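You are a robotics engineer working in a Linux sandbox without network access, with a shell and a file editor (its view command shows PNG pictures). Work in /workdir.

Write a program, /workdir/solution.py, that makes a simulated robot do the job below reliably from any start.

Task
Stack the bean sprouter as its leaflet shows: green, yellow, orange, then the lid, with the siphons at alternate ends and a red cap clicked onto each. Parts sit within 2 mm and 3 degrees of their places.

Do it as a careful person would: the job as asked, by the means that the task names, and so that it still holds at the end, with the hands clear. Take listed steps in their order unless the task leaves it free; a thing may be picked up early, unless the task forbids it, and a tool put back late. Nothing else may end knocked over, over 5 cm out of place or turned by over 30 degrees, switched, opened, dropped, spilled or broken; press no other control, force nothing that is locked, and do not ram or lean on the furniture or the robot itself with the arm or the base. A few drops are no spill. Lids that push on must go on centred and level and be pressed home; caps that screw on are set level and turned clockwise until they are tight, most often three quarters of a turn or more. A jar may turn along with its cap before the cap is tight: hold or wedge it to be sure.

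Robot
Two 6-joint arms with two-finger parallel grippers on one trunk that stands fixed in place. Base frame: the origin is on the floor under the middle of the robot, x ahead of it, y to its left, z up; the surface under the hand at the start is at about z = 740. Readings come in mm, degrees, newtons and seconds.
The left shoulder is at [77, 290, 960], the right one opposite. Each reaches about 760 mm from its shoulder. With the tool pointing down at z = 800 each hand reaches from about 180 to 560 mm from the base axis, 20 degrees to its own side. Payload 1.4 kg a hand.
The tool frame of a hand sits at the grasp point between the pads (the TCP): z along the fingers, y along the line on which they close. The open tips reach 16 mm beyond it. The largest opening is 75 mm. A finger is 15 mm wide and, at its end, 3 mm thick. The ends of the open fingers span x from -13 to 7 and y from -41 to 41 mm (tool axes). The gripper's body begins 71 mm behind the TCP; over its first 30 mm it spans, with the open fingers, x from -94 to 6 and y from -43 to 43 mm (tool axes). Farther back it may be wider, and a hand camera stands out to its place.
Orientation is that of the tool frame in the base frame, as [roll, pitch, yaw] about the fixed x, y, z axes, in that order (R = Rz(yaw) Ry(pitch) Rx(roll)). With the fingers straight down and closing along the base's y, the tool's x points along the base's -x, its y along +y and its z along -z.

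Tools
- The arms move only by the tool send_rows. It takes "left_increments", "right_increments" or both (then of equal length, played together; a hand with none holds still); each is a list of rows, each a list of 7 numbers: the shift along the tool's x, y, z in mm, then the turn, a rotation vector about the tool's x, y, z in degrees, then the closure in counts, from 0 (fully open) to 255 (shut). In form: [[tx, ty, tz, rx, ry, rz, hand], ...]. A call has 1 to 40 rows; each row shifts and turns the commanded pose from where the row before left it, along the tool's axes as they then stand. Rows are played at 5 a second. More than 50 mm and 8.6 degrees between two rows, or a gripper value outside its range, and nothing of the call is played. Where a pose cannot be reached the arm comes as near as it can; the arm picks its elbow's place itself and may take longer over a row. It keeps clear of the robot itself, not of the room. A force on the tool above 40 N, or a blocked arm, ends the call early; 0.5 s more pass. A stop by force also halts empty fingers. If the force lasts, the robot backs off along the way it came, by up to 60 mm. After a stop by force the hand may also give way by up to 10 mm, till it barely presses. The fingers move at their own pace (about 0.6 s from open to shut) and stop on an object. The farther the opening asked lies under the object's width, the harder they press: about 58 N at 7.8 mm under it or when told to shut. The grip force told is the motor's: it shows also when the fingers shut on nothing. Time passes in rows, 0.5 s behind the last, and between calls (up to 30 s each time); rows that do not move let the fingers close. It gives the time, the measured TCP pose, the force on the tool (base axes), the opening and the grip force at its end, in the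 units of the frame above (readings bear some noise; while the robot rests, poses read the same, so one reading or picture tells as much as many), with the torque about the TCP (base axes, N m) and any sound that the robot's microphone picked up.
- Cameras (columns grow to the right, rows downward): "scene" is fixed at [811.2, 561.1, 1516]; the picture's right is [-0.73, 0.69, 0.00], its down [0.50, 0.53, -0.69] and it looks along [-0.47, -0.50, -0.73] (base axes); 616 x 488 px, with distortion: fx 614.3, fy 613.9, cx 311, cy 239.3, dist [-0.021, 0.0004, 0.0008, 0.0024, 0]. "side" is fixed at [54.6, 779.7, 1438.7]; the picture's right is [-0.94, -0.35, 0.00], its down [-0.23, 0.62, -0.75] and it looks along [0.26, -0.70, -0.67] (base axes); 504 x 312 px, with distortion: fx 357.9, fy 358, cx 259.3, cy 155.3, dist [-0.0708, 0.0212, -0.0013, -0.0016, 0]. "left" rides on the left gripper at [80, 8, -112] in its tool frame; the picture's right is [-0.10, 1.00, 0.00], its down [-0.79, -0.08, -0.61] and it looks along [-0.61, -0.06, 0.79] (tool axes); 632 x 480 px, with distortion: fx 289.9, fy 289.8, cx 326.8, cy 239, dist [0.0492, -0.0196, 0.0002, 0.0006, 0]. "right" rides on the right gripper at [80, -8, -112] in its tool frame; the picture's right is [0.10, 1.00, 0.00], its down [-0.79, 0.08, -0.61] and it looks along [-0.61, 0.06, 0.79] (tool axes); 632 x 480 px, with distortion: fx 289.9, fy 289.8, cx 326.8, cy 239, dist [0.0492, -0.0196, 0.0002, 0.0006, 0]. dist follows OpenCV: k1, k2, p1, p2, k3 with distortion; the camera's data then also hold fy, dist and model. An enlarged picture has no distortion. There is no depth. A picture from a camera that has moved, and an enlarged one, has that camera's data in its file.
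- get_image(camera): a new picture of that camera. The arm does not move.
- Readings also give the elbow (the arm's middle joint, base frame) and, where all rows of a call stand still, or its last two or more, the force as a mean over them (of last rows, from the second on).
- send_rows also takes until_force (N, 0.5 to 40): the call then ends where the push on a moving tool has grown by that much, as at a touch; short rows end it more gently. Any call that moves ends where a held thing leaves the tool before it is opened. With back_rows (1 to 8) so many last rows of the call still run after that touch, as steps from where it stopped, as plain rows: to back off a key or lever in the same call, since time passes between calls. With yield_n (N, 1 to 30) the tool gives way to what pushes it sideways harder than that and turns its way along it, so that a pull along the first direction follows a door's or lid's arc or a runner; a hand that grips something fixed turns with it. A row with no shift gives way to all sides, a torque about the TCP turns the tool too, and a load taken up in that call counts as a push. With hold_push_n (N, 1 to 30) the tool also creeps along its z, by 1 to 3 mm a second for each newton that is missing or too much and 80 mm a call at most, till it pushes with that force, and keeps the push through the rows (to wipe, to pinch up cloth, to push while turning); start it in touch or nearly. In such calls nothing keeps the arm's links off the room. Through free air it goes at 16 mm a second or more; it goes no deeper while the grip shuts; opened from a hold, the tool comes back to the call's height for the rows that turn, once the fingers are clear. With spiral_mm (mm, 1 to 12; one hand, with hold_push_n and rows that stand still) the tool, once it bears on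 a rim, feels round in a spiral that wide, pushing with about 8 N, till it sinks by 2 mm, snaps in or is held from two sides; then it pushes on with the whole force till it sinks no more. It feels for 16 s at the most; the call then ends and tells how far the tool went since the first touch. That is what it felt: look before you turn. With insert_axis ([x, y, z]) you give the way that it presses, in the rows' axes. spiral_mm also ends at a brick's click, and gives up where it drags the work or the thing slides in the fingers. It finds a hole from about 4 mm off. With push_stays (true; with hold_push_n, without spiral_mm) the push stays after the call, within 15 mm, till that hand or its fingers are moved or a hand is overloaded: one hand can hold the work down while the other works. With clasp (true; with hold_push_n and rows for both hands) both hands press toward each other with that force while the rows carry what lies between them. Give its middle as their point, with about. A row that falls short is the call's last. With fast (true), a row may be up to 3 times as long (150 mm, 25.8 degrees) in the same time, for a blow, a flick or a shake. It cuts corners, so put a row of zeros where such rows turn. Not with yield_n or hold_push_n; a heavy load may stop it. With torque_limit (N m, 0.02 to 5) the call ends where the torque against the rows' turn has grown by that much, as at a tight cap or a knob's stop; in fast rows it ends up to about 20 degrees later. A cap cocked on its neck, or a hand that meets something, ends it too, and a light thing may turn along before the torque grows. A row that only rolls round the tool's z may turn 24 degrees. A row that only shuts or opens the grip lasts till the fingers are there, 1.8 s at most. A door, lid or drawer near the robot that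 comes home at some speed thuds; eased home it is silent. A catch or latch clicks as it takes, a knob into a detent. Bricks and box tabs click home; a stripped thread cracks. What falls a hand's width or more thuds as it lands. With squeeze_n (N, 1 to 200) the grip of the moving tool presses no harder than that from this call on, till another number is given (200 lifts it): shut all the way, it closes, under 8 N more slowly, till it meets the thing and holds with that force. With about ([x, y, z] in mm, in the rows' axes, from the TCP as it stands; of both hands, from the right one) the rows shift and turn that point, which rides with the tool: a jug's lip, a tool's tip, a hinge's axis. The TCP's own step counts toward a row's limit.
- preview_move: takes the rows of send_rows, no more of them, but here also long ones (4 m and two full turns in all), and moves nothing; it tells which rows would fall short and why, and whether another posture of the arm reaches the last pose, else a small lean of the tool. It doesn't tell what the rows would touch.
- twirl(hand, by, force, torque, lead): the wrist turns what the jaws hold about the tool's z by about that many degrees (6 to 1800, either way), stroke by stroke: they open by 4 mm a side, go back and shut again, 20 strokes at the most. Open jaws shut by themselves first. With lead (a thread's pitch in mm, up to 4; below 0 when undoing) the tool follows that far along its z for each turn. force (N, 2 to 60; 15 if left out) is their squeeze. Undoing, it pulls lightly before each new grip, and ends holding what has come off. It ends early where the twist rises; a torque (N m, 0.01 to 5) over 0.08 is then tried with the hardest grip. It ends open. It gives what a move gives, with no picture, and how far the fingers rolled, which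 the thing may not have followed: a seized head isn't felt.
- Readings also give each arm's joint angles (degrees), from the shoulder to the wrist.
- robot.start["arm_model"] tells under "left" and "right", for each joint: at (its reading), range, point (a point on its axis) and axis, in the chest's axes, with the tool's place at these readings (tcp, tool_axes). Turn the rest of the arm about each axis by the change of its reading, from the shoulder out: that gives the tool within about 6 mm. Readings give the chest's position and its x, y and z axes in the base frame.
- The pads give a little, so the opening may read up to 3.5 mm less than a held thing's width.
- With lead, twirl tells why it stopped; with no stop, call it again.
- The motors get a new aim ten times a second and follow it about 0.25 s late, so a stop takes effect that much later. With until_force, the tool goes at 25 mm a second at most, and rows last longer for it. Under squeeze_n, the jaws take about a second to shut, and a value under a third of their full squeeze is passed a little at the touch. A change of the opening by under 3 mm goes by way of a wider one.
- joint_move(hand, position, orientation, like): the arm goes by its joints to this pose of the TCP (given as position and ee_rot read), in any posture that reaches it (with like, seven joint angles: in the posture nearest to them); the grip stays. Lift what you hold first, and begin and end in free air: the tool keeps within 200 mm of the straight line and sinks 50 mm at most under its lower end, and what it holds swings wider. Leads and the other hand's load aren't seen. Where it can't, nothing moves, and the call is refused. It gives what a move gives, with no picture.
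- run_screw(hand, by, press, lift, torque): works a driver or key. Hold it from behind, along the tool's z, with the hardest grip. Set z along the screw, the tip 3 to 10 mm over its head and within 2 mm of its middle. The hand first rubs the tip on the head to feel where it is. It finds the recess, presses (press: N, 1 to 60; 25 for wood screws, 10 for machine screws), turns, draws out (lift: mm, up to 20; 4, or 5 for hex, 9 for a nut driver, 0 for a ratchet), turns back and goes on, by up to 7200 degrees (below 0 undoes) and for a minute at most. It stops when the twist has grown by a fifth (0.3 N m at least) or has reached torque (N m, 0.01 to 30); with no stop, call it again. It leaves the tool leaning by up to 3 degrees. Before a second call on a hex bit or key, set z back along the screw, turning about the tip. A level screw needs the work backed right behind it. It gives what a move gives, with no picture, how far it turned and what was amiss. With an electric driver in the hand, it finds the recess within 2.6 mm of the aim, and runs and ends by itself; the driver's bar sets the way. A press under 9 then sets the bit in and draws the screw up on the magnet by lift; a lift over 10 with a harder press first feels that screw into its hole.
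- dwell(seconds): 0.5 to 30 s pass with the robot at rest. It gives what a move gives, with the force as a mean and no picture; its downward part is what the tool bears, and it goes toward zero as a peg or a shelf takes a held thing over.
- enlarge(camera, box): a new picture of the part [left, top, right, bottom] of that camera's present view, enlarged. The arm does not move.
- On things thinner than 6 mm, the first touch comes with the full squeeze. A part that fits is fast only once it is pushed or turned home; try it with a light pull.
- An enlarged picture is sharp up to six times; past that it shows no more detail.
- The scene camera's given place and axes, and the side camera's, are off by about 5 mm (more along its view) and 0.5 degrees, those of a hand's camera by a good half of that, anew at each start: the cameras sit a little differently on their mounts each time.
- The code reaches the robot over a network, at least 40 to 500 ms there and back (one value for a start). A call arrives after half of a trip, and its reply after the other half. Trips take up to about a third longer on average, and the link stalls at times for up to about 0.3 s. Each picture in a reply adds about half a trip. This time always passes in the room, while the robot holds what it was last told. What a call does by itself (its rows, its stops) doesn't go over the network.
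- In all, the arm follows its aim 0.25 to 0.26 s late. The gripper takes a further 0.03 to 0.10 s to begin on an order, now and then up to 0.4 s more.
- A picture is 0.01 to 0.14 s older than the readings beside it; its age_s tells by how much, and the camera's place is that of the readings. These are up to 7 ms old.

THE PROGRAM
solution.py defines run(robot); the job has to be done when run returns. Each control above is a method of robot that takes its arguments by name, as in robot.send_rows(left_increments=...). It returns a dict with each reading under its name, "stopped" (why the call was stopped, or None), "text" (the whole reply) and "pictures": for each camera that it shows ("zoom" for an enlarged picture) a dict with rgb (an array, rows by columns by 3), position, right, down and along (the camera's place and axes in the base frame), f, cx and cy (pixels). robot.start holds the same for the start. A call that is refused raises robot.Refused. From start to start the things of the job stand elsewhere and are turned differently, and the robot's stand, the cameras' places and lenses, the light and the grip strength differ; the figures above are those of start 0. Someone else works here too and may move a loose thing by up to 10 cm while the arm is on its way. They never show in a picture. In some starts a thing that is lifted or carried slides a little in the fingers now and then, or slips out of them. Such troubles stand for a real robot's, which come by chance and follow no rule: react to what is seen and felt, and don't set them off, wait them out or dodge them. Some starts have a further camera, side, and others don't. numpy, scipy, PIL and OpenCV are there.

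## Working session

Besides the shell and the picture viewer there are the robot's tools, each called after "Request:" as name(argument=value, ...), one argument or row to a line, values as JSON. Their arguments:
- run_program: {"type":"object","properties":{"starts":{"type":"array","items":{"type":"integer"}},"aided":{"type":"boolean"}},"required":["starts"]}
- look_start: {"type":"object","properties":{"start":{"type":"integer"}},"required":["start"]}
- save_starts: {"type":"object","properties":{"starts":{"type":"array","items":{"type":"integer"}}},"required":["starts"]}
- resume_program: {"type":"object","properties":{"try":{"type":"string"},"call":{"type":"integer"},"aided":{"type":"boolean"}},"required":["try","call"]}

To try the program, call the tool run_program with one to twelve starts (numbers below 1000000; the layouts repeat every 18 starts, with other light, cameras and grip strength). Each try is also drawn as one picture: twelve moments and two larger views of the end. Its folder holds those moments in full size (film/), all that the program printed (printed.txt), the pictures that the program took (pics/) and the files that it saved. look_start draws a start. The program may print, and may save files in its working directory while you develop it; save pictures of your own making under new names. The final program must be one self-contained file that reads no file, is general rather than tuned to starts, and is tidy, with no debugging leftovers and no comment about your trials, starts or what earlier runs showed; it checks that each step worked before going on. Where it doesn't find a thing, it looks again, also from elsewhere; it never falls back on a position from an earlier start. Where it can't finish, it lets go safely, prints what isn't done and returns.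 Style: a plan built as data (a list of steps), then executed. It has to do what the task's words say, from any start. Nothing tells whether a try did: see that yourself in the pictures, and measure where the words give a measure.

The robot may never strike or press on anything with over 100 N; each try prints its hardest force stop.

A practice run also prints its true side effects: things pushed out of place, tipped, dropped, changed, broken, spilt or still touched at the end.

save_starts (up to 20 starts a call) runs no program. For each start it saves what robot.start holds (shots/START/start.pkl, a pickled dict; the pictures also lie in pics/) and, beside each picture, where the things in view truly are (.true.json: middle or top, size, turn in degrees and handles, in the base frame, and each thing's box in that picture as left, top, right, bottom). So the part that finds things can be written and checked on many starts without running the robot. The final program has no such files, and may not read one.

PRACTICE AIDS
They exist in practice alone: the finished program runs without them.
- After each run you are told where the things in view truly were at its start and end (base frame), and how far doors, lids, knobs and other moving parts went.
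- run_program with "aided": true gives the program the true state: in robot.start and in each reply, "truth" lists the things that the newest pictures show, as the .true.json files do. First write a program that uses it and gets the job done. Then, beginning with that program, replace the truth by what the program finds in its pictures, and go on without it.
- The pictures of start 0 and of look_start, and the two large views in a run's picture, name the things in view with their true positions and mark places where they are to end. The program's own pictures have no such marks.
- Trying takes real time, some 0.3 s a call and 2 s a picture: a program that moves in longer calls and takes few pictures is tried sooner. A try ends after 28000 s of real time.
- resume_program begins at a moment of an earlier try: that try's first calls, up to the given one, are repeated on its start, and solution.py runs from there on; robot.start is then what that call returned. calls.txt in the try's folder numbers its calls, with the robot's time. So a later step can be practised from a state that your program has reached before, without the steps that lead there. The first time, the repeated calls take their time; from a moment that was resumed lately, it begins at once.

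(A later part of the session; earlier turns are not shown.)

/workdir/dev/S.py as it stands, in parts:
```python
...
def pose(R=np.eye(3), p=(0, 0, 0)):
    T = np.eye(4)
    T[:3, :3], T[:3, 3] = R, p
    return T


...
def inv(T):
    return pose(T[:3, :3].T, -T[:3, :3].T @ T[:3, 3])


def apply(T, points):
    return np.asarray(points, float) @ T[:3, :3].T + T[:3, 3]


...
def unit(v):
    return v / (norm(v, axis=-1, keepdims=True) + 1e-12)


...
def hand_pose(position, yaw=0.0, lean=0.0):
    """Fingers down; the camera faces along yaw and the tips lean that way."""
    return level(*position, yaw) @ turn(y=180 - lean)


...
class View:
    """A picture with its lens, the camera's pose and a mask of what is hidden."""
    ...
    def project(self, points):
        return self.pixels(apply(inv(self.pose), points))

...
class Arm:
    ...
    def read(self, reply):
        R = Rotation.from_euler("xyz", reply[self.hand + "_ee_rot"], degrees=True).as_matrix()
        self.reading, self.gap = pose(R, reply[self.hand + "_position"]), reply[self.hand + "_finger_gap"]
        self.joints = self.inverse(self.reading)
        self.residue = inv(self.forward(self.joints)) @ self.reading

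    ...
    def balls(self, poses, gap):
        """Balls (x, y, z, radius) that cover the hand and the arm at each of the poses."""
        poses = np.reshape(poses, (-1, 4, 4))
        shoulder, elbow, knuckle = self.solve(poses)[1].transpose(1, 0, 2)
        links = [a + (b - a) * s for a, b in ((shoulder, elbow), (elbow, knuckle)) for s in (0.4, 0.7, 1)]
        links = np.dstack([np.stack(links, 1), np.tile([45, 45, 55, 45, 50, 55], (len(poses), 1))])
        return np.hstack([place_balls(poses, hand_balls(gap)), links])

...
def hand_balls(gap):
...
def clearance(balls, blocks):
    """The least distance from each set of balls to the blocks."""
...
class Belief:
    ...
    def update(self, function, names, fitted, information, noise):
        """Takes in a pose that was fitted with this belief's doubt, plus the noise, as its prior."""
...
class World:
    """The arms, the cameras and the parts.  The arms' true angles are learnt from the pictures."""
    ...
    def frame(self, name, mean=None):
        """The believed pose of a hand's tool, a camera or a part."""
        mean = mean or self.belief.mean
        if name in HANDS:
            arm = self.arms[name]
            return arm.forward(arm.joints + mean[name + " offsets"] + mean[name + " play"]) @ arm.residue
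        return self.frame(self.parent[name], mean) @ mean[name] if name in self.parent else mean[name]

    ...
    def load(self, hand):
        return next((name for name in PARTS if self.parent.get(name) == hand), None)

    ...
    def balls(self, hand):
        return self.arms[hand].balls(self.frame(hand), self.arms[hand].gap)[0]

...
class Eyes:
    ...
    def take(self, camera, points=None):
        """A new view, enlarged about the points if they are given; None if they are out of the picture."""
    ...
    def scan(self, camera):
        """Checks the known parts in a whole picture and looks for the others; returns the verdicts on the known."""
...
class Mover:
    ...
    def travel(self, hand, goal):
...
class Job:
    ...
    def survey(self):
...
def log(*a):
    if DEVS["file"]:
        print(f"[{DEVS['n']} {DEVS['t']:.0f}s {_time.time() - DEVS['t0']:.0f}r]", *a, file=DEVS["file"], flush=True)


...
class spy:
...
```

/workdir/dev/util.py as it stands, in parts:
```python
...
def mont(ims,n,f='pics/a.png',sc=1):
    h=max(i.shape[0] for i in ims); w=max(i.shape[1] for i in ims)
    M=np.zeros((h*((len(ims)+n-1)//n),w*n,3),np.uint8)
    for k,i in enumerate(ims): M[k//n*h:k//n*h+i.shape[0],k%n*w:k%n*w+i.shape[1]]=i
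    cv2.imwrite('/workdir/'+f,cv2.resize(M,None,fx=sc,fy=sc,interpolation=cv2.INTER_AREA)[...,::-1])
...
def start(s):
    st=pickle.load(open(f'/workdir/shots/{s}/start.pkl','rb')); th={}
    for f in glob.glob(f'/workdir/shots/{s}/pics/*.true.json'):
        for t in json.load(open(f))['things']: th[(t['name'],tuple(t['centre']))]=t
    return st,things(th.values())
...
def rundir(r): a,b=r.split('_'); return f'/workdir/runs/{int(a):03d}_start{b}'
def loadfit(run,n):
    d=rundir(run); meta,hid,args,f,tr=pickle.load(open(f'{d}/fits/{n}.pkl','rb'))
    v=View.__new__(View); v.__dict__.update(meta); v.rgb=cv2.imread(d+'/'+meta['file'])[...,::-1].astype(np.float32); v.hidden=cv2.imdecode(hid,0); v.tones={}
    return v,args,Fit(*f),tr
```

Request:
run_program(
  starts=[1,2,3,4,5,7],
  aided=true,
)

```text
start 1: the program ran to its end; ended at 500 s after 372 calls; force stops 0; side effects: none; picture: runs/020_start1/film.png
truly, at the start (base frame, mm): sprouter drip dish middle [476.0, -39.0, 763.0], turned -167.0 degrees; green seed tray middle [293.0, 165.0, 762.0], turned -97.0 degrees; yellow seed tray middle [440.0, -337.0, 762.0], turned 178.0 degrees; orange seed tray middle [485.0, 204.0, 762.0], turned 108.0 degrees; sprouter lid middle [307.0, -167.0, 756.0], turned -95.0 degrees; siphon cap middle [235.0, 60.0, 750.0], turned -2.0 degrees; siphon cap middle [248.0, -13.0, 750.0], turned 37.0 degrees; siphon cap middle [323.0, 7.0, 750.0], turned -93.0 degrees; cone disc middle [264.0, -475.0, 771.0], turned -90.0 degrees; cone disc middle [354.0, -475.0, 771.0], turned -90.0 degrees; red sealing ring middle [454.0, -470.0, 761.0], turned -90.0 degrees; cone disc middle [264.0, -570.0, 771.0], turned -90.0 degrees; cone disc middle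 [354.0, -570.0, 771.0], turned -90.0 degrees; drying board middle [364.0, -570.0, 760.0], turned -90.0 degrees; drum hood middle [454.0, -570.0, 777.0], turned -90.0 degrees; white parting disc middle [354.0, -665.0, 781.0], turned -90.0 degrees
truly, at the end (base frame, mm): sprouter drip dish middle [476.0, -39.0, 763.0], turned -167.0 degrees; green seed tray middle [476.0, -39.0, 800.0], turned 14.0 degrees; yellow seed tray middle [476.0, -40.0, 836.0], turned -166.0 degrees; orange seed tray middle [477.0, -40.0, 872.0], turned 14.0 degrees; sprouter lid middle [477.0, -41.0, 902.0], turned -166.0 degrees; siphon cap middle [435.0, -50.0, 837.0], turned -124.0 degrees; siphon cap middle [517.0, -29.0, 801.0], turned -9.0 degrees; siphon cap middle [518.0, -30.0, 873.0], turned -126.0 degrees; sprouter leaflet middle [695.0, -36.0, 873.0], turned -96.0 degrees
lid onto orange: lid has left the fingers
The sprouter is stacked.

start 2: the program ran to its end; ended at 594 s after 521 calls; force stops 2, the hardest at 46 N; side effects: none; picture: runs/020_start2/film.png
truly, at the start (base frame, mm): sprouter drip dish middle [550.0, 112.0, 763.0], turned 176.0 degrees; green seed tray middle [401.0, 333.0, 762.0], turned 97.0 degrees; yellow seed tray middle [622.0, -164.0, 762.0], turned -5.0 degrees; orange seed tray middle [565.0, 273.0, 762.0], turned 82.0 degrees; sprouter lid middle [446.0, -177.0, 756.0], turned -91.0 degrees; siphon cap middle [434.0, 48.0, 750.0], turned 173.0 degrees; siphon cap middle [351.0, 177.0, 750.0], turned 21.0 degrees; siphon cap middle [462.0, -5.0, 750.0], turned -63.0 degrees; cone disc middle [364.0, -375.0, 771.0], turned -90.0 degrees; cone disc middle [454.0, -375.0, 771.0], turned -90.0 degrees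; red sealing ring middle [554.0, -370.0, 761.0], turned -90.0 degrees; cone disc middle [364.0, -470.0, 771.0], turned -90.0 degrees; cone disc middle [454.0, -470.0, 771.0], turned -90.0 degrees; drying board middle [464.0, -470.0, 760.0], turned -90.0 degrees
truly, at the end (base frame, mm): sprouter drip dish middle [555.0, 106.0, 763.0], turned -179.0 degrees; green seed tray middle [555.0, 106.0, 800.0], turned -179.0 degrees; yellow seed tray middle [556.0, 105.0, 836.0], turned 1.0 degrees; orange seed tray middle [557.0, 105.0, 872.0], turned -179.0 degrees; sprouter lid middle [557.0, 104.0, 902.0], turned -179.0 degrees; siphon cap middle [515.0, 104.0, 873.0], turned 156.0 degrees; siphon cap middle [513.0, 105.0, 801.0], turned 37.0 degrees; siphon cap middle [598.0, 106.0, 837.0], turned -63.0 degrees; sprouter leaflet middle [805.0, 164.0, 873.0], turned -78.0 degrees
cap onto orange: the left hand was stopped: stopped in row 6 (left hand): the force on the tool passed its limit at 46 N (the readings are from after the stop); the commanded pose is now the measured one
cap onto orange: the left hand was stopped: stopped in row 7 (left hand): the force on the tool passed its limit at 42 N (the readings are from after the stop); the commanded pose is now the measured one
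The sprouter is stacked.

start 3: the program crashed; ended at 678 s after 547 calls; force stops 0; side effects: sp lid is still touched; picture: runs/020_start3/film.png
truly, at the start (base frame, mm): sprouter drip dish middle [431.0, 76.0, 763.0], turned 92.0 degrees; green seed tray middle [273.0, 393.0, 762.0], turned 43.0 degrees; yellow seed tray middle [443.0, -117.0, 762.0], turned 73.0 degrees; orange seed tray middle [520.0, 419.0, 762.0], turned -157.0 degrees; sprouter lid middle [296.0, -115.0, 756.0], turned -89.0 degrees; siphon cap middle [272.0, 204.0, 750.0], turned 0.0 degrees; siphon cap middle [241.0, 164.0, 750.0], turned -29.0 degrees; siphon cap middle [304.0, 18.0, 750.0], turned 106.0 degrees; cone disc middle [354.0, -325.0, 771.0], turned -90.0 degrees; cone disc middle [264.0, -325.0, 771.0], turned -90.0 degrees; red sealing ring middle [454.0, -320.0, 761.0], turned -90.0 degrees; cone disc middle [354.0, -420.0, 771.0], turned -90.0 degrees; cone disc middle [264.0, -420.0, 771.0], turned -90.0 degrees; drying board middle [364.0, -420.0, 760.0], turned -90.0 degrees; sprouter leaflet middle [671.0, 80.0, 873.0], turned -85.0 degrees; drum hood middle [454.0, -420.0, 777.0], turned -90.0 degrees
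truly, at the end (base frame, mm): sprouter drip dish middle [431.0, 74.0, 763.0], turned 92.0 degrees; green seed tray middle [432.0, 74.0, 800.0], turned -87.0 degrees; yellow seed tray middle [432.0, 75.0, 836.0], turned 93.0 degrees; orange seed tray middle [432.0, 74.0, 872.0], turned -87.0 degrees; sprouter lid middle [433.0, 68.0, 911.0], turned -87.0 degrees; siphon cap middle [430.0, 116.0, 837.0], turned -87.0 degrees; siphon cap middle [434.0, 32.0, 801.0], turned 109.0 degrees; siphon cap middle [435.0, 32.0, 873.0], turned -72.0 degrees; sprouter leaflet middle [671.0, 80.0, 873.0], turned -85.0 degrees; cone disc middle [354.0, -325.0, 771.0], turned -90.0 degrees; red sealing ring middle [454.0, -320.0, 761.0], turned -90.0 degrees; cone disc middle [264.0, -325.0, 771.0], turned -90.0 degrees; drum hood middle [454.0, -420.0, 777.0], turned -90.0 degrees; cone disc middle [354.0, -420.0, 771.0], turned -90.0 degrees; drying board middle [364.0, -420.0, 760.0], turned -90.0 degrees; cone disc middle [264.0, -420.0, 771.0], turned -90.0 degrees
lid onto orange: orange not seen where expected
Traceback (most recent call last):
  File "solution.py", line 1702, in run
    job.perform(remaining[0])
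    ~~~~~~~~~~~^^^^^^^^^^^^^^
  File "solution.py", line 1675, in perform
    self.attempt(step, names)
    ~~~~~~~~~~~~^^^^^^^^^^^^^
  File "solution.py", line 1663, in attempt
    self.place(move)
    ~~~~~~~~~~^^^^^^
  File "solution.py", line 1564, in place
    self.line_up(move, radius * np.array([math.cos(2.4 * count), math.sin(2.4 * count)]))
    ~~~~~~~~~~~~^^^^^^^^^^^^^^^^^^^^^^^^^^^^^^^^^^^^^^^^^^^^^^^^^^^^^^^^^^^^^^^^^^^^^^^^^
  File "solution.py", line 1572, in line_up
    self.mover.approach(move.hand, self.aim(move, (*aside, ENTRY[kind_of(move.name)] + 2.5)), 0.6)
    ~~~~~~~~~~~~~~~~~~~^^^^^^^^^^^^^^^^^^^^^^^^^^^^^^^^^^^^^^^^^^^^^^^^^^^^^^^^^^^^^^^^^^^^^^^^^^^
  File "solution.py", line 1170, in approach
    self.follow(hand, straight(now, shift(z=max(T[2, 3] + 15 - now[2, 3], 0)) @ now, 7) + run_up)
    ~~~~~~~~~~~^^^^^^^^^^^^^^^^^^^^^^^^^^^^^^^^^^^^^^^^^^^^^^^^^^^^^^^^^^^^^^^^^^^^^^^^^^^^^^^^^^
  File "solution.py", line 1143, in follow
    stopped = self.play(hand, self.readings(hand, poses))
  File "solution.py", line 1121, in play
    reply = self.robot.send_rows(**{hand + "_increments": rows[first:first + 40]}, **options)
  File "solution.py", line 1744, in call
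    raise RuntimeError("dev abort")
RuntimeError: dev abort

start 4: the program ran to its end; ended at 336 s after 326 calls; force stops 0; side effects: none; picture: runs/020_start4/film.png
truly, at the start (base frame, mm): sprouter drip dish middle [474.0, 78.0, 763.0], turned 58.0 degrees; green seed tray middle [337.0, 329.0, 762.0], turned -48.0 degrees; yellow seed tray middle [492.0, -115.0, 762.0], turned -93.0 degrees; orange seed tray middle [522.0, 328.0, 762.0], turned 93.0 degrees; sprouter lid middle [333.0, -172.0, 756.0], turned -109.0 degrees; siphon cap middle [263.0, 93.0, 750.0], turned 89.0 degrees; siphon cap middle [306.0, 41.0, 750.0], turned 48.0 degrees; siphon cap middle [310.0, 168.0, 750.0], turned 115.0 degrees; cone disc middle [314.0, -375.0, 771.0], turned -90.0 degrees; cone disc middle [404.0, -375.0, 771.0], turned -90.0 degrees; cone disc middle [314.0, -470.0, 771.0], turned -90.0 degrees; red sealing ring middle [504.0, -370.0, 761.0], turned -90.0 degrees
truly, at the end (base frame, mm): sprouter drip dish middle [474.0, 78.0, 763.0], turned 57.0 degrees; green seed tray middle [474.0, 78.0, 800.0], turned 58.0 degrees; yellow seed tray middle [474.0, 78.0, 836.0], turned -122.0 degrees; orange seed tray middle [473.0, 77.0, 872.0], turned 58.0 degrees; sprouter lid middle [474.0, 78.0, 902.0], turned -122.0 degrees; siphon cap middle [451.0, 42.0, 837.0], turned -154.0 degrees; siphon cap middle [496.0, 113.0, 873.0], turned 76.0 degrees; siphon cap middle [496.0, 113.0, 801.0], turned 51.0 degrees; sprouter leaflet middle [718.0, 130.0, 873.0], turned -96.0 degrees
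green onto dish: green not seen where expected
The sprouter is stacked.

start 5: the program ran to its end; ended at 434 s after 378 calls; force stops 0; side effects: none; picture: runs/020_start5/film.png
truly, at the start (base frame, mm): sprouter drip dish middle [455.0, 160.0, 763.0], turned 113.0 degrees; green seed tray middle [262.0, 373.0, 762.0], turned -100.0 degrees; yellow seed tray middle [488.0, -62.0, 762.0], turned 106.0 degrees; orange seed tray middle [471.0, 413.0, 762.0], turned -140.0 degrees; sprouter lid middle [282.0, -13.0, 756.0], turned 70.0 degrees; siphon cap middle [348.0, 219.0, 750.0], turned 166.0 degrees; siphon cap middle [246.0, 223.0, 750.0], turned -88.0 degrees; siphon cap middle [282.0, 111.0, 750.0], turned 22.0 degrees; cone disc middle [264.0, -275.0, 771.0], turned -90.0 degrees; cone disc middle [354.0, -275.0, 771.0], turned -90.0 degrees; red sealing ring middle [454.0, -270.0, 761.0], turned -90.0 degrees; sprouter leaflet middle [683.0, 240.0, 873.0], turned -91.0 degrees; cone disc middle [264.0, -370.0, 771.0], turned -90.0 degrees; cone disc middle [354.0, -370.0, 771.0], turned -90.0 degrees; drying board middle [364.0, -370.0, 760.0], turned -90.0 degrees; drum hood middle [454.0, -370.0, 777.0], turned -90.0 degrees
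truly, at the end (base frame, mm): sprouter drip dish middle [454.0, 160.0, 763.0], turned 113.0 degrees; green seed tray middle [454.0, 160.0, 800.0], turned -68.0 degrees; yellow seed tray middle [454.0, 161.0, 836.0], turned 112.0 degrees; orange seed tray middle [454.0, 161.0, 872.0], turned -68.0 degrees; sprouter lid middle [454.0, 161.0, 902.0], turned 112.0 degrees; siphon cap middle [469.0, 122.0, 873.0], turned 158.0 degrees; siphon cap middle [470.0, 122.0, 801.0], turned 40.0 degrees; siphon cap middle [438.0, 200.0, 837.0], turned -30.0 degrees; sprouter leaflet middle [683.0, 240.0, 873.0], turned -91.0 degrees; cone disc middle [354.0, -275.0, 771.0], turned -90.0 degrees; red sealing ring middle [454.0, -270.0, 761.0], turned -90.0 degrees; cone disc middle [264.0, -275.0, 771.0], turned -90.0 degrees; drum hood middle [454.0, -370.0, 777.0], turned -90.0 degrees; cone disc middle [354.0, -370.0, 771.0], turned -90.0 degrees
The sprouter is stacked.

start 7: the program ran to its end; ended at 278 s after 272 calls; force stops 0; side effects: sp orange is still touched; picture: runs/020_start7/film.png
truly, at the start (base frame, mm): sprouter drip dish middle [504.0, -66.0, 763.0], turned -14.0 degrees; green seed tray middle [375.0, 230.0, 762.0], turned -95.0 degrees; yellow seed tray middle [580.0, -237.0, 762.0], turned -9.0 degrees; orange seed tray middle [535.0, 211.0, 762.0], turned -88.0 degrees; sprouter lid middle [353.0, -317.0, 756.0], turned 91.0 degrees; siphon cap middle [336.0, 70.0, 750.0], turned -157.0 degrees; siphon cap middle [340.0, 24.0, 750.0], turned -123.0 degrees; siphon cap middle [358.0, -150.0, 750.0], turned 54.0 degrees; cone disc middle [364.0, -475.0, 771.0], turned -90.0 degrees; cone disc middle [454.0, -475.0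, 771.0], turned -90.0 degrees; cone disc middle [364.0, -570.0, 771.0], turned -90.0 degrees; red sealing ring middle [554.0, -470.0, 761.0], turned -90.0 degrees; cone disc middle [454.0, -570.0, 771.0], turned -90.0 degrees; drying board middle [464.0, -570.0, 760.0], turned -90.0 degrees
truly, at the end (base frame, mm): sprouter drip dish middle [504.0, -66.0, 763.0], turned -14.0 degrees; green seed tray middle [504.0, -67.0, 800.0], turned 166.0 degrees; yellow seed tray middle [505.0, -67.0, 836.0], turned -14.0 degrees; orange seed tray middle [503.0, -68.0, 882.0], turned 165.0 degrees; sprouter lid middle [353.0, -317.0, 756.0], turned 91.0 degrees; siphon cap middle [336.0, 70.0, 750.0], turned -157.0 degrees; siphon cap middle [546.0, -77.0, 837.0], turned -167.0 degrees; siphon cap middle [464.0, -56.0, 801.0], turned -133.0 degrees; sprouter leaflet middle [777.0, 44.0, 873.0], turned -89.0 degrees; cone disc middle [364.0, -475.0, 771.0], turned -90.0 degrees; cone disc middle [454.0, -475.0, 771.0], turned -90.0 degrees; red sealing ring middle [554.0, -470.0, 761.0], turned -90.0 degrees
cap onto green: cap 3 not seen where expected
orange onto yellow: yellow not seen where expected
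orange onto yellow: yellow not seen where expected
orange onto yellow: no clear way for the left hand
orange onto yellow: no clear way for the left hand
orange onto yellow: no clear way for the left hand
orange onto yellow: no clear way for the left hand
orange onto yellow: no clear way for the left hand
orange onto yellow: no clear way for the left hand
orange onto yellow: no clear way for the left hand
orange onto yellow: no clear way for the left hand
orange onto yellow: no clear way for the left hand
orange onto yellow: no clear way for the left hand
orange onto yellow: no clear way for the left hand
orange onto yellow: no clear way for the left hand
Giving up: too many attempts
withdrawing: no clear way for the left hand
withdrawing: no clear way for the left hand
Not done: orange onto yellow
Not done: cap onto orange
Not done: lid onto orange
```

```bash
cd /workdir; dev/sm 20_1 20_2 20_3 20_4 20_5 20_7
```

```text
== 20_1
24 MOVE green left cost 1.1 lean 10 (-0.7 -0.7) (-0.5 -0.3) E[-0.4 -0.4 1.1] S[0.3 0.4 0.5] 
64 MOVE cap 3 right cost 2.9 lean 20 (-3.1 1.3) (-0.4 0.5) E[0.1 -0.5 7.9] 
111 MOVE yellow right cost 1.1 lean 10 (-1.1 1.3) (0 0.6) E[0.3 0.3 0.5] S[0.2 0.2 0.2] 
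151 MOVE cap 1 right cost 1.6 lean 0 (-1.1 -1.2) (-0.9 0) (-0.2 -0.2) E[0.2 -0.5 7.1] 
208 MOVE orange left cost 2.2 lean 20 (-0.7 -1.7) (0.4 0.9) (1.3 0.1) (-0.9 0.2) E[-0.2 -0.7 0.8] S[0.5 0.3 0.3] 
260 MOVE cap 2 right cost 2.9 lean 20 (-0.5 0.1) E[0.4 -0.3 8.1] 
298 MOVE lid right cost 1.6 lean 20 
317 PRINT lid onto orange: lid has left the fingers 
321 MOVE lid right cost 1.5 lean 20 (0.1 0.9) (0 0) E[1.1 -0.7 1.4] (0 0.7) (0.3 0) E[-0.1 0.2 1.9] S[0.8 1.6 0.7] 
372 PRINT The sprouter is stacked. 

== 20_2
19 MOVE green left cost 1.7 lean 20 (-0.5 -1) (0.9 0.5) (-0.7 -0.5) E[-0.8 -1.5 0.2] (0 0.4) E[-0.5 -1 0.5] (0.9 0.7) (0.4 0.6) E[-0.5 -0.4 0.7] S[0.1 0.9 0.4] 
85 MOVE cap 1 left cost 2 lean 10 (0.5 0.4) E[0.6 0.9 8.6] 
126 MOVE yellow right cost 6.4 lean 30 (0.1 -0.4) E[0.6 0.1 -0.5] S[0.6 0.3 0.3] 
162 MOVE cap 3 left cost 4.3 lean 30 (-0.9 -0.3) (-0.5 0.3) E[0.4 0 10.3] 
212 MOVE orange left cost 3.1 lean 30 (0.3 -0.4) E[-0.6 0 1.8] S[0.7 0.5 0.2] 
249 MOVE cap 2 left cost 5 lean 30 
262 PRINT cap onto orange: the left hand was stopped: stopped in row 6 (left hand): the force on the tool passed its limit at 46 N (the readings are from after the stop); the commanded pose is now the measured one 
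267 MOVE cap 2 left cost 4.8 lean 30 
277 PRINT cap onto orange: the left hand was stopped: stopped in row 7 (left hand): the force on the tool passed its limit at 42 N (the readings are from after the stop); the commanded pose is now the measured one 
282 MOVE cap 2 left cost 5.4 lean 30 (-0.7 0.1) E[-0.3 0.8 9.5] 
322 MOVE lid right cost 5.6 lean 0 
349 MOVE lid left cost 2.9 lean 30 (-1.3 -2.7) (-0.1 3.6) (0.2 -0.3) E[0.4 -1.5 9.5] (1.1 1) (1.2 -1.4) (1.4 -0.5) (0.2 -0.3) E[1.2 -5.6 8.3] (-0.7 1.3) (1.3 -1.8) (-0.9 2) (1 0) E[1.5 -0.1 10.1] (-4 1.9) (-0.3 1) (0.4 1) E[0.1 0.2 2.7] S[1.1 1.9 0.5] 
482 MOVE lid left cost 2.9 lean 30 (-1.2 -1.3) (0.5 0.5) E[0.7 0.2 1.2] S[0.5 1.5 0.4] 
521 PRINT The sprouter is stacked. 

== 20_3
20 MOVE green left cost 0.6 lean 0 (0 0) E[0.1 0 0.8] S[0.7 0.4 0.2] 
60 MOVE cap 1 left cost 1.5 lean 0 (-0.3 -0.2) E[-0.5 0.4 7.3] 
100 MOVE yellow right cost 1.7 lean 10 (0.5 0.7) (-0.7 0) E[-0.6 -0.3 1.5] S[0.2 0.4 0.4] 
140 MOVE cap 3 left cost 1.5 lean 0 (0.9 -0.2) (-0.8 -0.5) (0.6 -0.2) E[0.2 0.1 7.5] 
196 MOVE orange left cost 2.3 lean 20 (-1.1 -0.3) (0.6 0) E[0.2 -0.3 0.7] S[0.4 0.1 0.3] 
236 MOVE cap 2 left cost 2.3 lean 10 (1.4 0.9) (-0.1 0.1) E[-0.1 -0.2 8.2] 
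290 MOVE lid left cost 2 lean 20 (-2.6 -0.1) (1 0.5) (-0.3 -1) (0.5 -0.6) E[1.1 -0.7 2.8] (0.8 -0.7) (1.5 0.2) (0.8 -0.7) (0.1 -0.4) E[-2.1 -0.4 7.8] (-1.4 0.2) (-3.4 0.8) (0.7 2.2) (-0.2 -1.1) (1.6 -0.3) E[1.4 -0.9 2.8] (-1.4 -0.6) (-0.6 0.7) (-0.3 0.4) E[-6.
453 PRINT lid onto orange: orange not seen where expected 
466 MOVE lid left cost 2.6 lean 20 (-1.8 0.1) (-0.3 0.1) E[0.2 0 6.5] (-3.6 0.7) (-3.9 0.2) (-1.7 -0.1) (-0.1 0.7) E[-4.4 0.2 6.2] (1.5 0.4) (-0.3 0) E[-6.5 -0.6 6.4] (0.3 0.6) E[-4.4 0.1 4.4] 

== 20_4
19 MOVE green left cost 0.7 lean 0 
27 PRINT green onto dish: green not seen where expected 
31 MOVE green left cost 0.7 lean 0 (-0.2 0.4) E[-0.3 -0.5 0.4] S[0.6 0.7 0.2] 
65 MOVE cap 3 left cost 1.6 lean 0 (-0.2 0.5) E[-0.8 0.3 8.9] 
104 MOVE yellow right cost 2.2 lean 10 (1.4 0.9) (0.4 -0.5) E[0.4 0.7 0.3] S[0.1 0.2 0.6] 
148 MOVE cap 1 left cost 1.7 lean 0 (-0.7 -0.7) (-0.9 0.5) (0.1 -0.1) E[0 0.5 8.1] 
196 MOVE orange left cost 1.1 lean 0 (0.2 0.1) E[-0.1 0.6 -0.4] S[0.4 0.2 0.3] 
235 MOVE cap 2 left cost 2.7 lean 10 (-0.5 -0.8) (0.1 -0.4) E[0.3 -0.2 8.8] 
280 MOVE lid right cost 2.7 lean 30 (0 2.1) (0.2 1.4) (0.1 0) E[0.5 -0.6 1.4] S[0.9 1.2 0] 
326 PRINT The sprouter is stacked. 

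== 20_5
19 MOVE green left cost 1 lean 0 (-0.3 -0.3) E[0.7 0.6 0.9] S[0.8 0.8 0.3] 
55 MOVE cap 3 left cost 1.4 lean 0 (0.4 0.2) E[-0.5 1 9.2] 
96 MOVE yellow left cost 1.7 lean 10 (0 0) E[-0.9 0.2 0.6] S[0.7 0.2 0.5] 
133 MOVE cap 1 left cost 1.5 lean 0 (0.6 -0.8) (0 0.1) E[-0.6 0 8.2] 
181 MOVE orange left cost 1.5 lean 10 (1.5 -0.9) (-0.6 0.4) E[1.1 -0.8 3.3] (0.3 -0.1) E[0.9 -0.5 2.1] (-0.6 -0.2) E[1.4 -0.6 3] (0.3 -0.7) (-0.9 0.9) (2.1 -1.2) (0 0.4) E[2.1 -0.9 4.9] (-1.1 0.7) (-1.4 0.7) (1.5 -1.1) (-2.3 1.1) (0.8 -0.5) E[0.7 -0.7 2.5] S[0
292 MOVE cap 2 left cost 3.9 lean 10 (-0.7 -1.4) (-0.1 0.7) E[0.2 1 8.1] 
332 MOVE lid left cost 1.5 lean 10 (-1.5 1) (0 0) E[0 -0.4 1.7] S[0 0.5 0.2] 
378 PRINT The sprouter is stacked. 

== 20_7
19 MOVE green left cost 2.3 lean 20 (1.4 -1.4) (0.1 0.8) E[0 -0.9 0] S[0.6 0.3 0.3] 
64 MOVE cap 3 right cost 1.7 lean 0 
71 PRINT cap onto green: cap 3 not seen where expected 
77 MOVE cap 3 right cost 1.8 lean 0 (0.4 0.4) E[0 0 8.4] 
120 MOVE yellow right cost 1.7 lean 10 (0.2 -0.3) E[0 0 0.3] S[0.3 0.2 0.2] 
157 MOVE cap 2 right cost 4.2 lean 30 (0.2 -0.8) (0.1 0) E[0.8 1.2 8.9] 
203 MOVE orange left cost 3.6 lean 30 
230 PRINT orange onto yellow: yellow not seen where expected 
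243 MOVE orange left cost 4.3 lean 30 
272 PRINT orange onto yellow: yellow not seen where expected 
272 PRINT orange onto yellow: no clear way for the left hand 
272 PRINT orange onto yellow: no clear way for the left hand 
272 PRINT orange onto yellow: no clear way for the left hand 
272 PRINT orange onto yellow: no clear way for the left hand 
272 PRINT orange onto yellow: no clear way for the left hand 
272 PRINT orange onto yellow: no clear way for the left hand 
272 PRINT orange onto yellow: no clear way for the left hand 
272 PRINT orange onto yellow: no clear way for the left hand 
272 PRINT orange onto yellow: no clear way for the left hand 
272 PRINT orange onto yellow: no clear way for the left hand 
272 PRINT orange onto yellow: no clear way for the left hand 
272 PRINT orange onto yellow: no clear way for the left hand 
272 PRINT Giving up: too many attempts 
272 PRINT withdrawing: no clear way for the left hand 
272 PRINT withdrawing: no clear way for the left hand 
272 PRINT Not done: orange onto yellow 
272 PRINT Not done: cap onto orange 
272 PRINT Not done: lid onto orange 
```

```bash
cd /workdir; W=200 dev/lg 20_2 249 263 'preview' | sed -E 's/true \[.*err/err/' | head -40; ls runs/020_start2/film
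```

```text
249 fit#415 scene orange sup 0.50 seen 0.72 sur 0.3 sc 0.6 d [0 0 -0.1 0 0 0] err [4.7 -12.1 0.9]
249 fit#416 scene orange sup 0.53 seen 0.72 sur 0.1 sc 0.6 d [-0.7 0.2 -0.1 0 0 -0.1] err [5.4 -12.4 1]
249 fit#417 scene lid sup 1.00 seen 1.00 sur 0.5 sc 0.5 d [0.1 0 0.1 0 0.1 -0.1] err [-1.8 -10.1 0.7]
249 MOVE cap 2 left cost 5 base orange grasp [-5.1 -1.4 21.2] lean 30 q [40 44 97 21 114 51] [26 34 85 33 100 17] to [513.9 103.1 862.8] off [1.3 0 -0.5 -1.1 -1.4 -0.3]
251 rows right 6 [464.2 -105.8 1078.6] F [-4.9 -1.1 -3.2] gap 17.2 
254 rows left 25 [432.7 53.4 799.1] F [0.2 -0.8 1.7] gap 34.8 
255 fit#418 left cap sup 0.97 seen 1.00 sur 0.9 sc 8.1 d [0.3 -1 0.8 0.3 -0.1 -0.2] err [2.6 -11 1.2]
256 rows left 3 [434.5 52.8 790.3] F [-7.4 1.9 8.5] gap 34.8 
257 rows left 1 [436 53.4 788.9] F [-11.4 0.2 15.3] gap 34.5 
258 rows left 1 [436.5 52.5 788.1] F [-10.7 0.9 17.8] gap 34.5 
259 rows left 1 [436.4 52.2 787.7] F [-16 2 19.5] gap 34.5 
260 rows left 1 [436 51.6 787.5] F [-13.9 -0.7 21.4] gap 34.4 
261 fit#419 left cap sup 0.96 seen 1.00 sur 2.3 sc 8.2 d [-1.7 0.4 -2.8 0.2 0.4 -0.1] err [0.6 -9.7 -2.3]
262 rows left 7 [444.1 53.3 787.1] F [-6.9 2.3 8.2] gap 34.4 stopped in row 6 (left hand): the force on the tool passed its limit at 46 N (the readings are from after the stop); the commanded pose is 
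262 PRINT cap onto orange: the left hand was stopped: stopped in row 6 (left hand): the force on the tool passed its limit at 46 N (the readings are from after the stop); the commanded pose is now the
263 rows left 1 [444.2 53.1 787.1] F [-6.3 1.3 9.1] gap 34.4 
00_0s.png
01_31s.png
02_65s.png
03_101s.png
04_138s.png
05_188s.png
06_231s.png
07_291s.png
08_377s.png
09_468s.png
10_548s.png
11_594s.png
```

View /workdir/runs/020_start2/film.png

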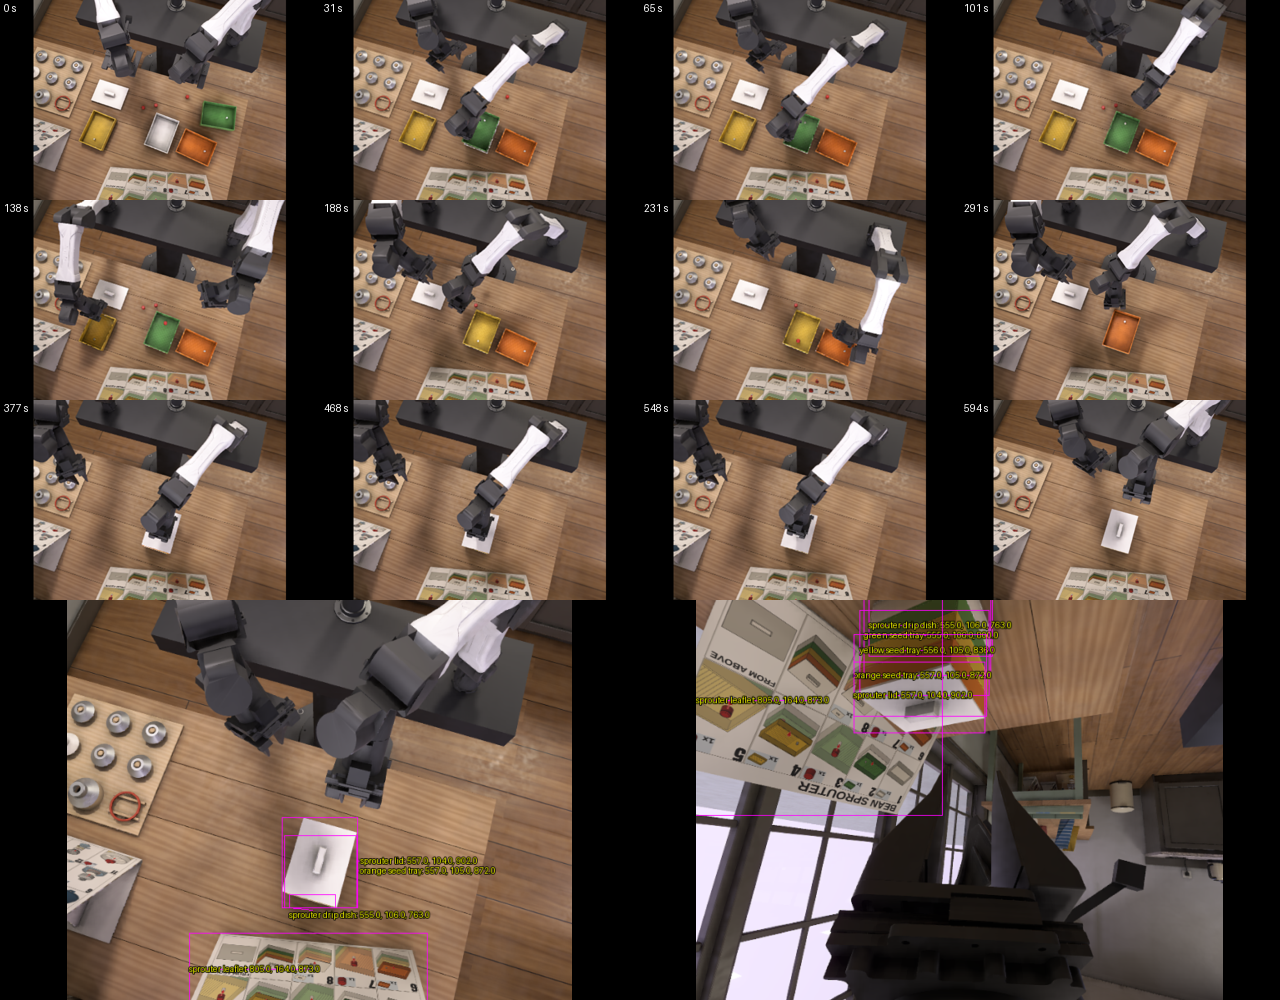

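```bash
cd /workdir; cat dev/exp.py; python3 dev/exp.py <<'EOF'
def run(robot):
    import pickle
    robot = spy(robot)
    job = Job(robot); job.survey(); w = job.world; m = job.mover
    w.arms['left'].opening = 34
    m.travel('right', hand_pose((300, -170, 940), 50, 50))
    out = []
    for yaw, lean in ((-90, 0), (-40, 0), (0, 0), (50, 0), (-90, 35), (-130, 0)):
        try:
            m.travel('left', hand_pose((420, 90, 930), yaw, lean))
        except Trouble as t:
            print(t); continue
        for c in ('left', 'right', 'scene'): job.eyes.scan(c)
        b = w.balls('left')[:-6]
        pts = np.vstack([b[:, :3] + 50, b[:, :3] - 50])
        for c in ('right', 'scene'):
            v = job.eyes.take(c, pts); v.tones = {}
            out.append((dict(v.__dict__), w.frame('left')))
    pickle.dump(out, open('hand.pkl', 'wb'))
EOF
```

```text
import sys
src=open('/workdir/dev/S.py').read()
open('/workdir/solution.py','w').write(src+'\n'+sys.stdin.read())
```

Request:
run_program(
  starts=[4],
  aided=true,
)

```text
start 4: the program ran to its end; ended at 45 s after 60 calls; force stops 0; side effects: none; picture: runs/021_start4/film.png
truly, at the start (base frame, mm): sprouter drip dish middle [474.0, 78.0, 763.0], turned 58.0 degrees; green seed tray middle [337.0, 329.0, 762.0], turned -48.0 degrees; yellow seed tray middle [492.0, -115.0, 762.0], turned -93.0 degrees; orange seed tray middle [522.0, 328.0, 762.0], turned 93.0 degrees; sprouter lid middle [333.0, -172.0, 756.0], turned -109.0 degrees; siphon cap middle [263.0, 93.0, 750.0], turned 89.0 degrees; siphon cap middle [306.0, 41.0, 750.0], turned 48.0 degrees; siphon cap middle [310.0, 168.0, 750.0], turned 115.0 degrees; cone disc middle [314.0, -375.0, 771.0], turned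 -90.0 degrees; cone disc middle [404.0, -375.0, 771.0], turned -90.0 degrees; cone disc middle [314.0, -470.0, 771.0], turned -90.0 degrees; red sealing ring middle [504.0, -370.0, 761.0], turned -90.0 degrees
truly, at the end (base frame, mm): sprouter drip dish middle [474.0, 78.0, 763.0], turned 58.0 degrees; green seed tray middle [337.0, 329.0, 762.0], turned -48.0 degrees; yellow seed tray middle [492.0, -115.0, 762.0], turned -93.0 degrees; orange seed tray middle [522.0, 328.0, 762.0], turned 93.0 degrees; sprouter lid middle [333.0, -172.0, 756.0], turned -109.0 degrees; siphon cap middle [263.0, 93.0, 750.0], turned 89.0 degrees; siphon cap middle [306.0, 41.0, 750.0], turned 48.0 degrees; siphon cap middle [310.0, 168.0, 750.0], turned 115.0 degrees; cone disc middle [314.0, -375.0, 771.0], turned -90.0 degrees; cone disc middle [404.0, -375.0, 771.0], turned -90.0 degrees; sprouter leaflet middle [718.0, 130.0, 873.0], turned -96.0 degrees; red sealing ring middle [504.0, -370.0, 761.0], turned -90.0 degrees; cone disc middle [314.0, -470.0, 771.0], turned -90.0 degrees; cone disc middle [404.0, -470.0, 771.0], turned -90.0 degrees; drying board middle [414.0, -470.0, 760.0], turned -90.0 degrees; drum hood middle [504.0, -470.0, 777.0], turned -90.0 degrees
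```

```bash
cd /workdir/dev && cat > hb.py <<'EOF'
from util import *
out=pickle.load(open('../runs/021_start4/hand.pkl','rb'))
ims=[]
for i in eval(sys.argv[1]):
    d,T=out[i]
    v=View.__new__(View); v.__dict__.update(d)
    im=(255*(v.rgb/255)**.55).astype(np.uint8); m=np.zeros(im.shape[:2],np.uint8)
    rs=unit(np.random.randn(400,3))
    for b in hand_balls(34):
        cv2.fillConvexPoly(m,cv2.convexHull(v.project(apply(T,b[:3]+b[3]*rs)).round().astype(np.int32)),255)
    cv2.drawContours(im,cv2.findContours(m,cv2.RETR_LIST,1)[0],-1,(0,255,255),1); ims.append(im)
mont(ims,3,sc=.8)
EOF
python3 hb.py "0,2,4,6,8,1"
```

```text
(no output)
```

View /workdir/pics/a.png

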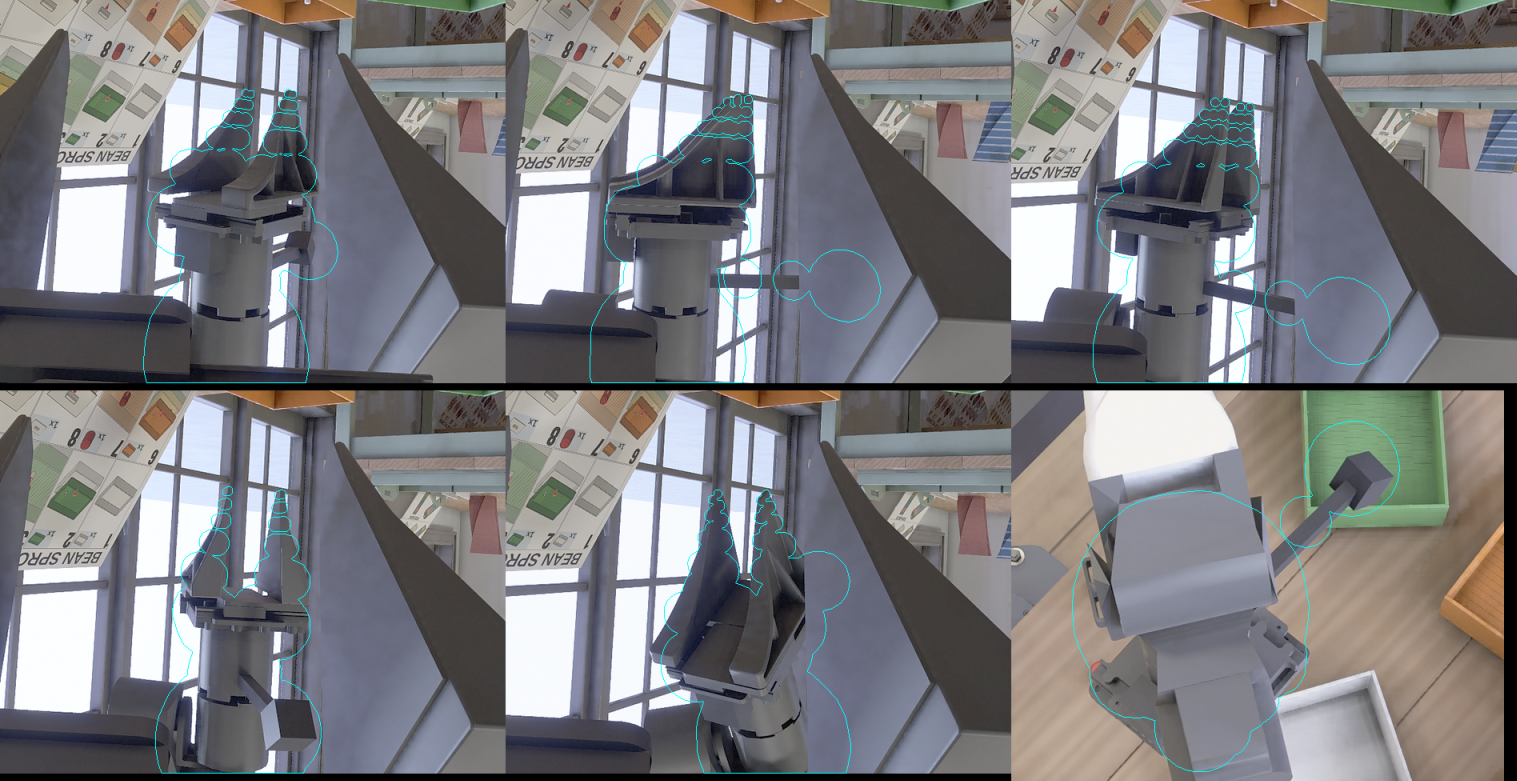

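```bash
cd /workdir/dev && python3 - <<'EOF'
from util import *
last=None
import re
calls={int(m[2]):int(m[1]) for m in re.finditer(r'\[(\d+) [^\n]*fit#(\d+)',open(rundir('20_2')+'/log.txt').read())}
for n in sorted(calls):
    tr=pickle.load(open(f"{rundir('20_2')}/fits/{n}.pkl",'rb'))[4]
    d=[(t['centre'],t['yaw']) for t in tr if 'dish' in t['name']]
    if d and d!=last: print(calls[n],d); last=d
v,args,f,tr=loadfit('20_2',419)
print(v.pose, args[1])
st,_=start(2); w=World(st); T=v.pose@inv(w.belief.mean['left camera']); print(T)
b=w.arms['left'].balls(T,34)
for B,h in args[5]:
    c=[clearance(b[:,i:i+1],[(B,h)])[0] for i in range(b.shape[1])]
    if min(c)<40: print(B[:3,3],h,round(min(c),1),np.argmin(c),b[0,np.argmin(c)])
EOF
sed -n 258,263p ../runs/020_start2/calls.txt | cut -c1-250
```

```text
1 [([550.0, 112.0, 763.0], 176.0)]
261 [([551.0, 111.0, 763.0], 176.0)]
265 [([552.0, 111.0, 763.0], 177.0)]
276 [([553.0, 110.0, 763.0], 177.0)]
280 [([553.0, 109.0, 763.0], 178.0)]
289 [([554.0, 109.0, 763.0], 179.0)]
401 [([554.0, 108.0, 763.0], 179.0)]
417 [([554.0, 108.0, 765.0], 179.0)]
424 [([554.0, 108.0, 763.0], 180.0)]
447 [([554.0, 107.0, 763.0], 180.0)]
454 [([555.0, 107.0, 763.0], -180.0)]
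460 [([555.0, 107.0, 763.0], -179.0)]
469 [([555.0, 106.0, 763.0], -179.0)]
[[ -0.19   0.37   0.91 312.4 ]
 [  0.98   0.02   0.2   11.84]
 [  0.05   0.93  -0.36 839.62]
 [  0.     0.     0.     1.  ]] [[  1.     0.     0.   436.23]
 [  0.     1.    -0.    37.98]
 [ -0.     0.     1.   739.94]
 [  0.     0.     0.     1.  ]]
[[ -0.83  -0.27   0.5  435.72]
 [ -0.23   0.96   0.14  38.4 ]
 [ -0.51   0.    -0.86 784.48]
 [  0.     0.     0.     1.  ]]
[555.7   98.92 856.5 ] [75.  55.   5.5] 11.1 27 [451.68  73.9  855.56  15.  ]
[482.47 106.14 872.59] [ 1.5 55.  22. ] 4.6 33 [447.2   66.32 891.39  25.  ]
[550.34  45.66 872.9 ] [75.   1.5 22. ] 5.9 33 [447.2   66.32 891.39  25.  ]
[556.05  99.   795.5 ] [75.  55.  55.5] 11.6 27 [451.68  73.9  855.56  15.  ]
258 271.3 s send_rows
259 272.3 s send_rows
260 273.2 s send_rows
261 273.4 s enlarge
262 275.2 s send_rows
263 276.0 s send_rows
```

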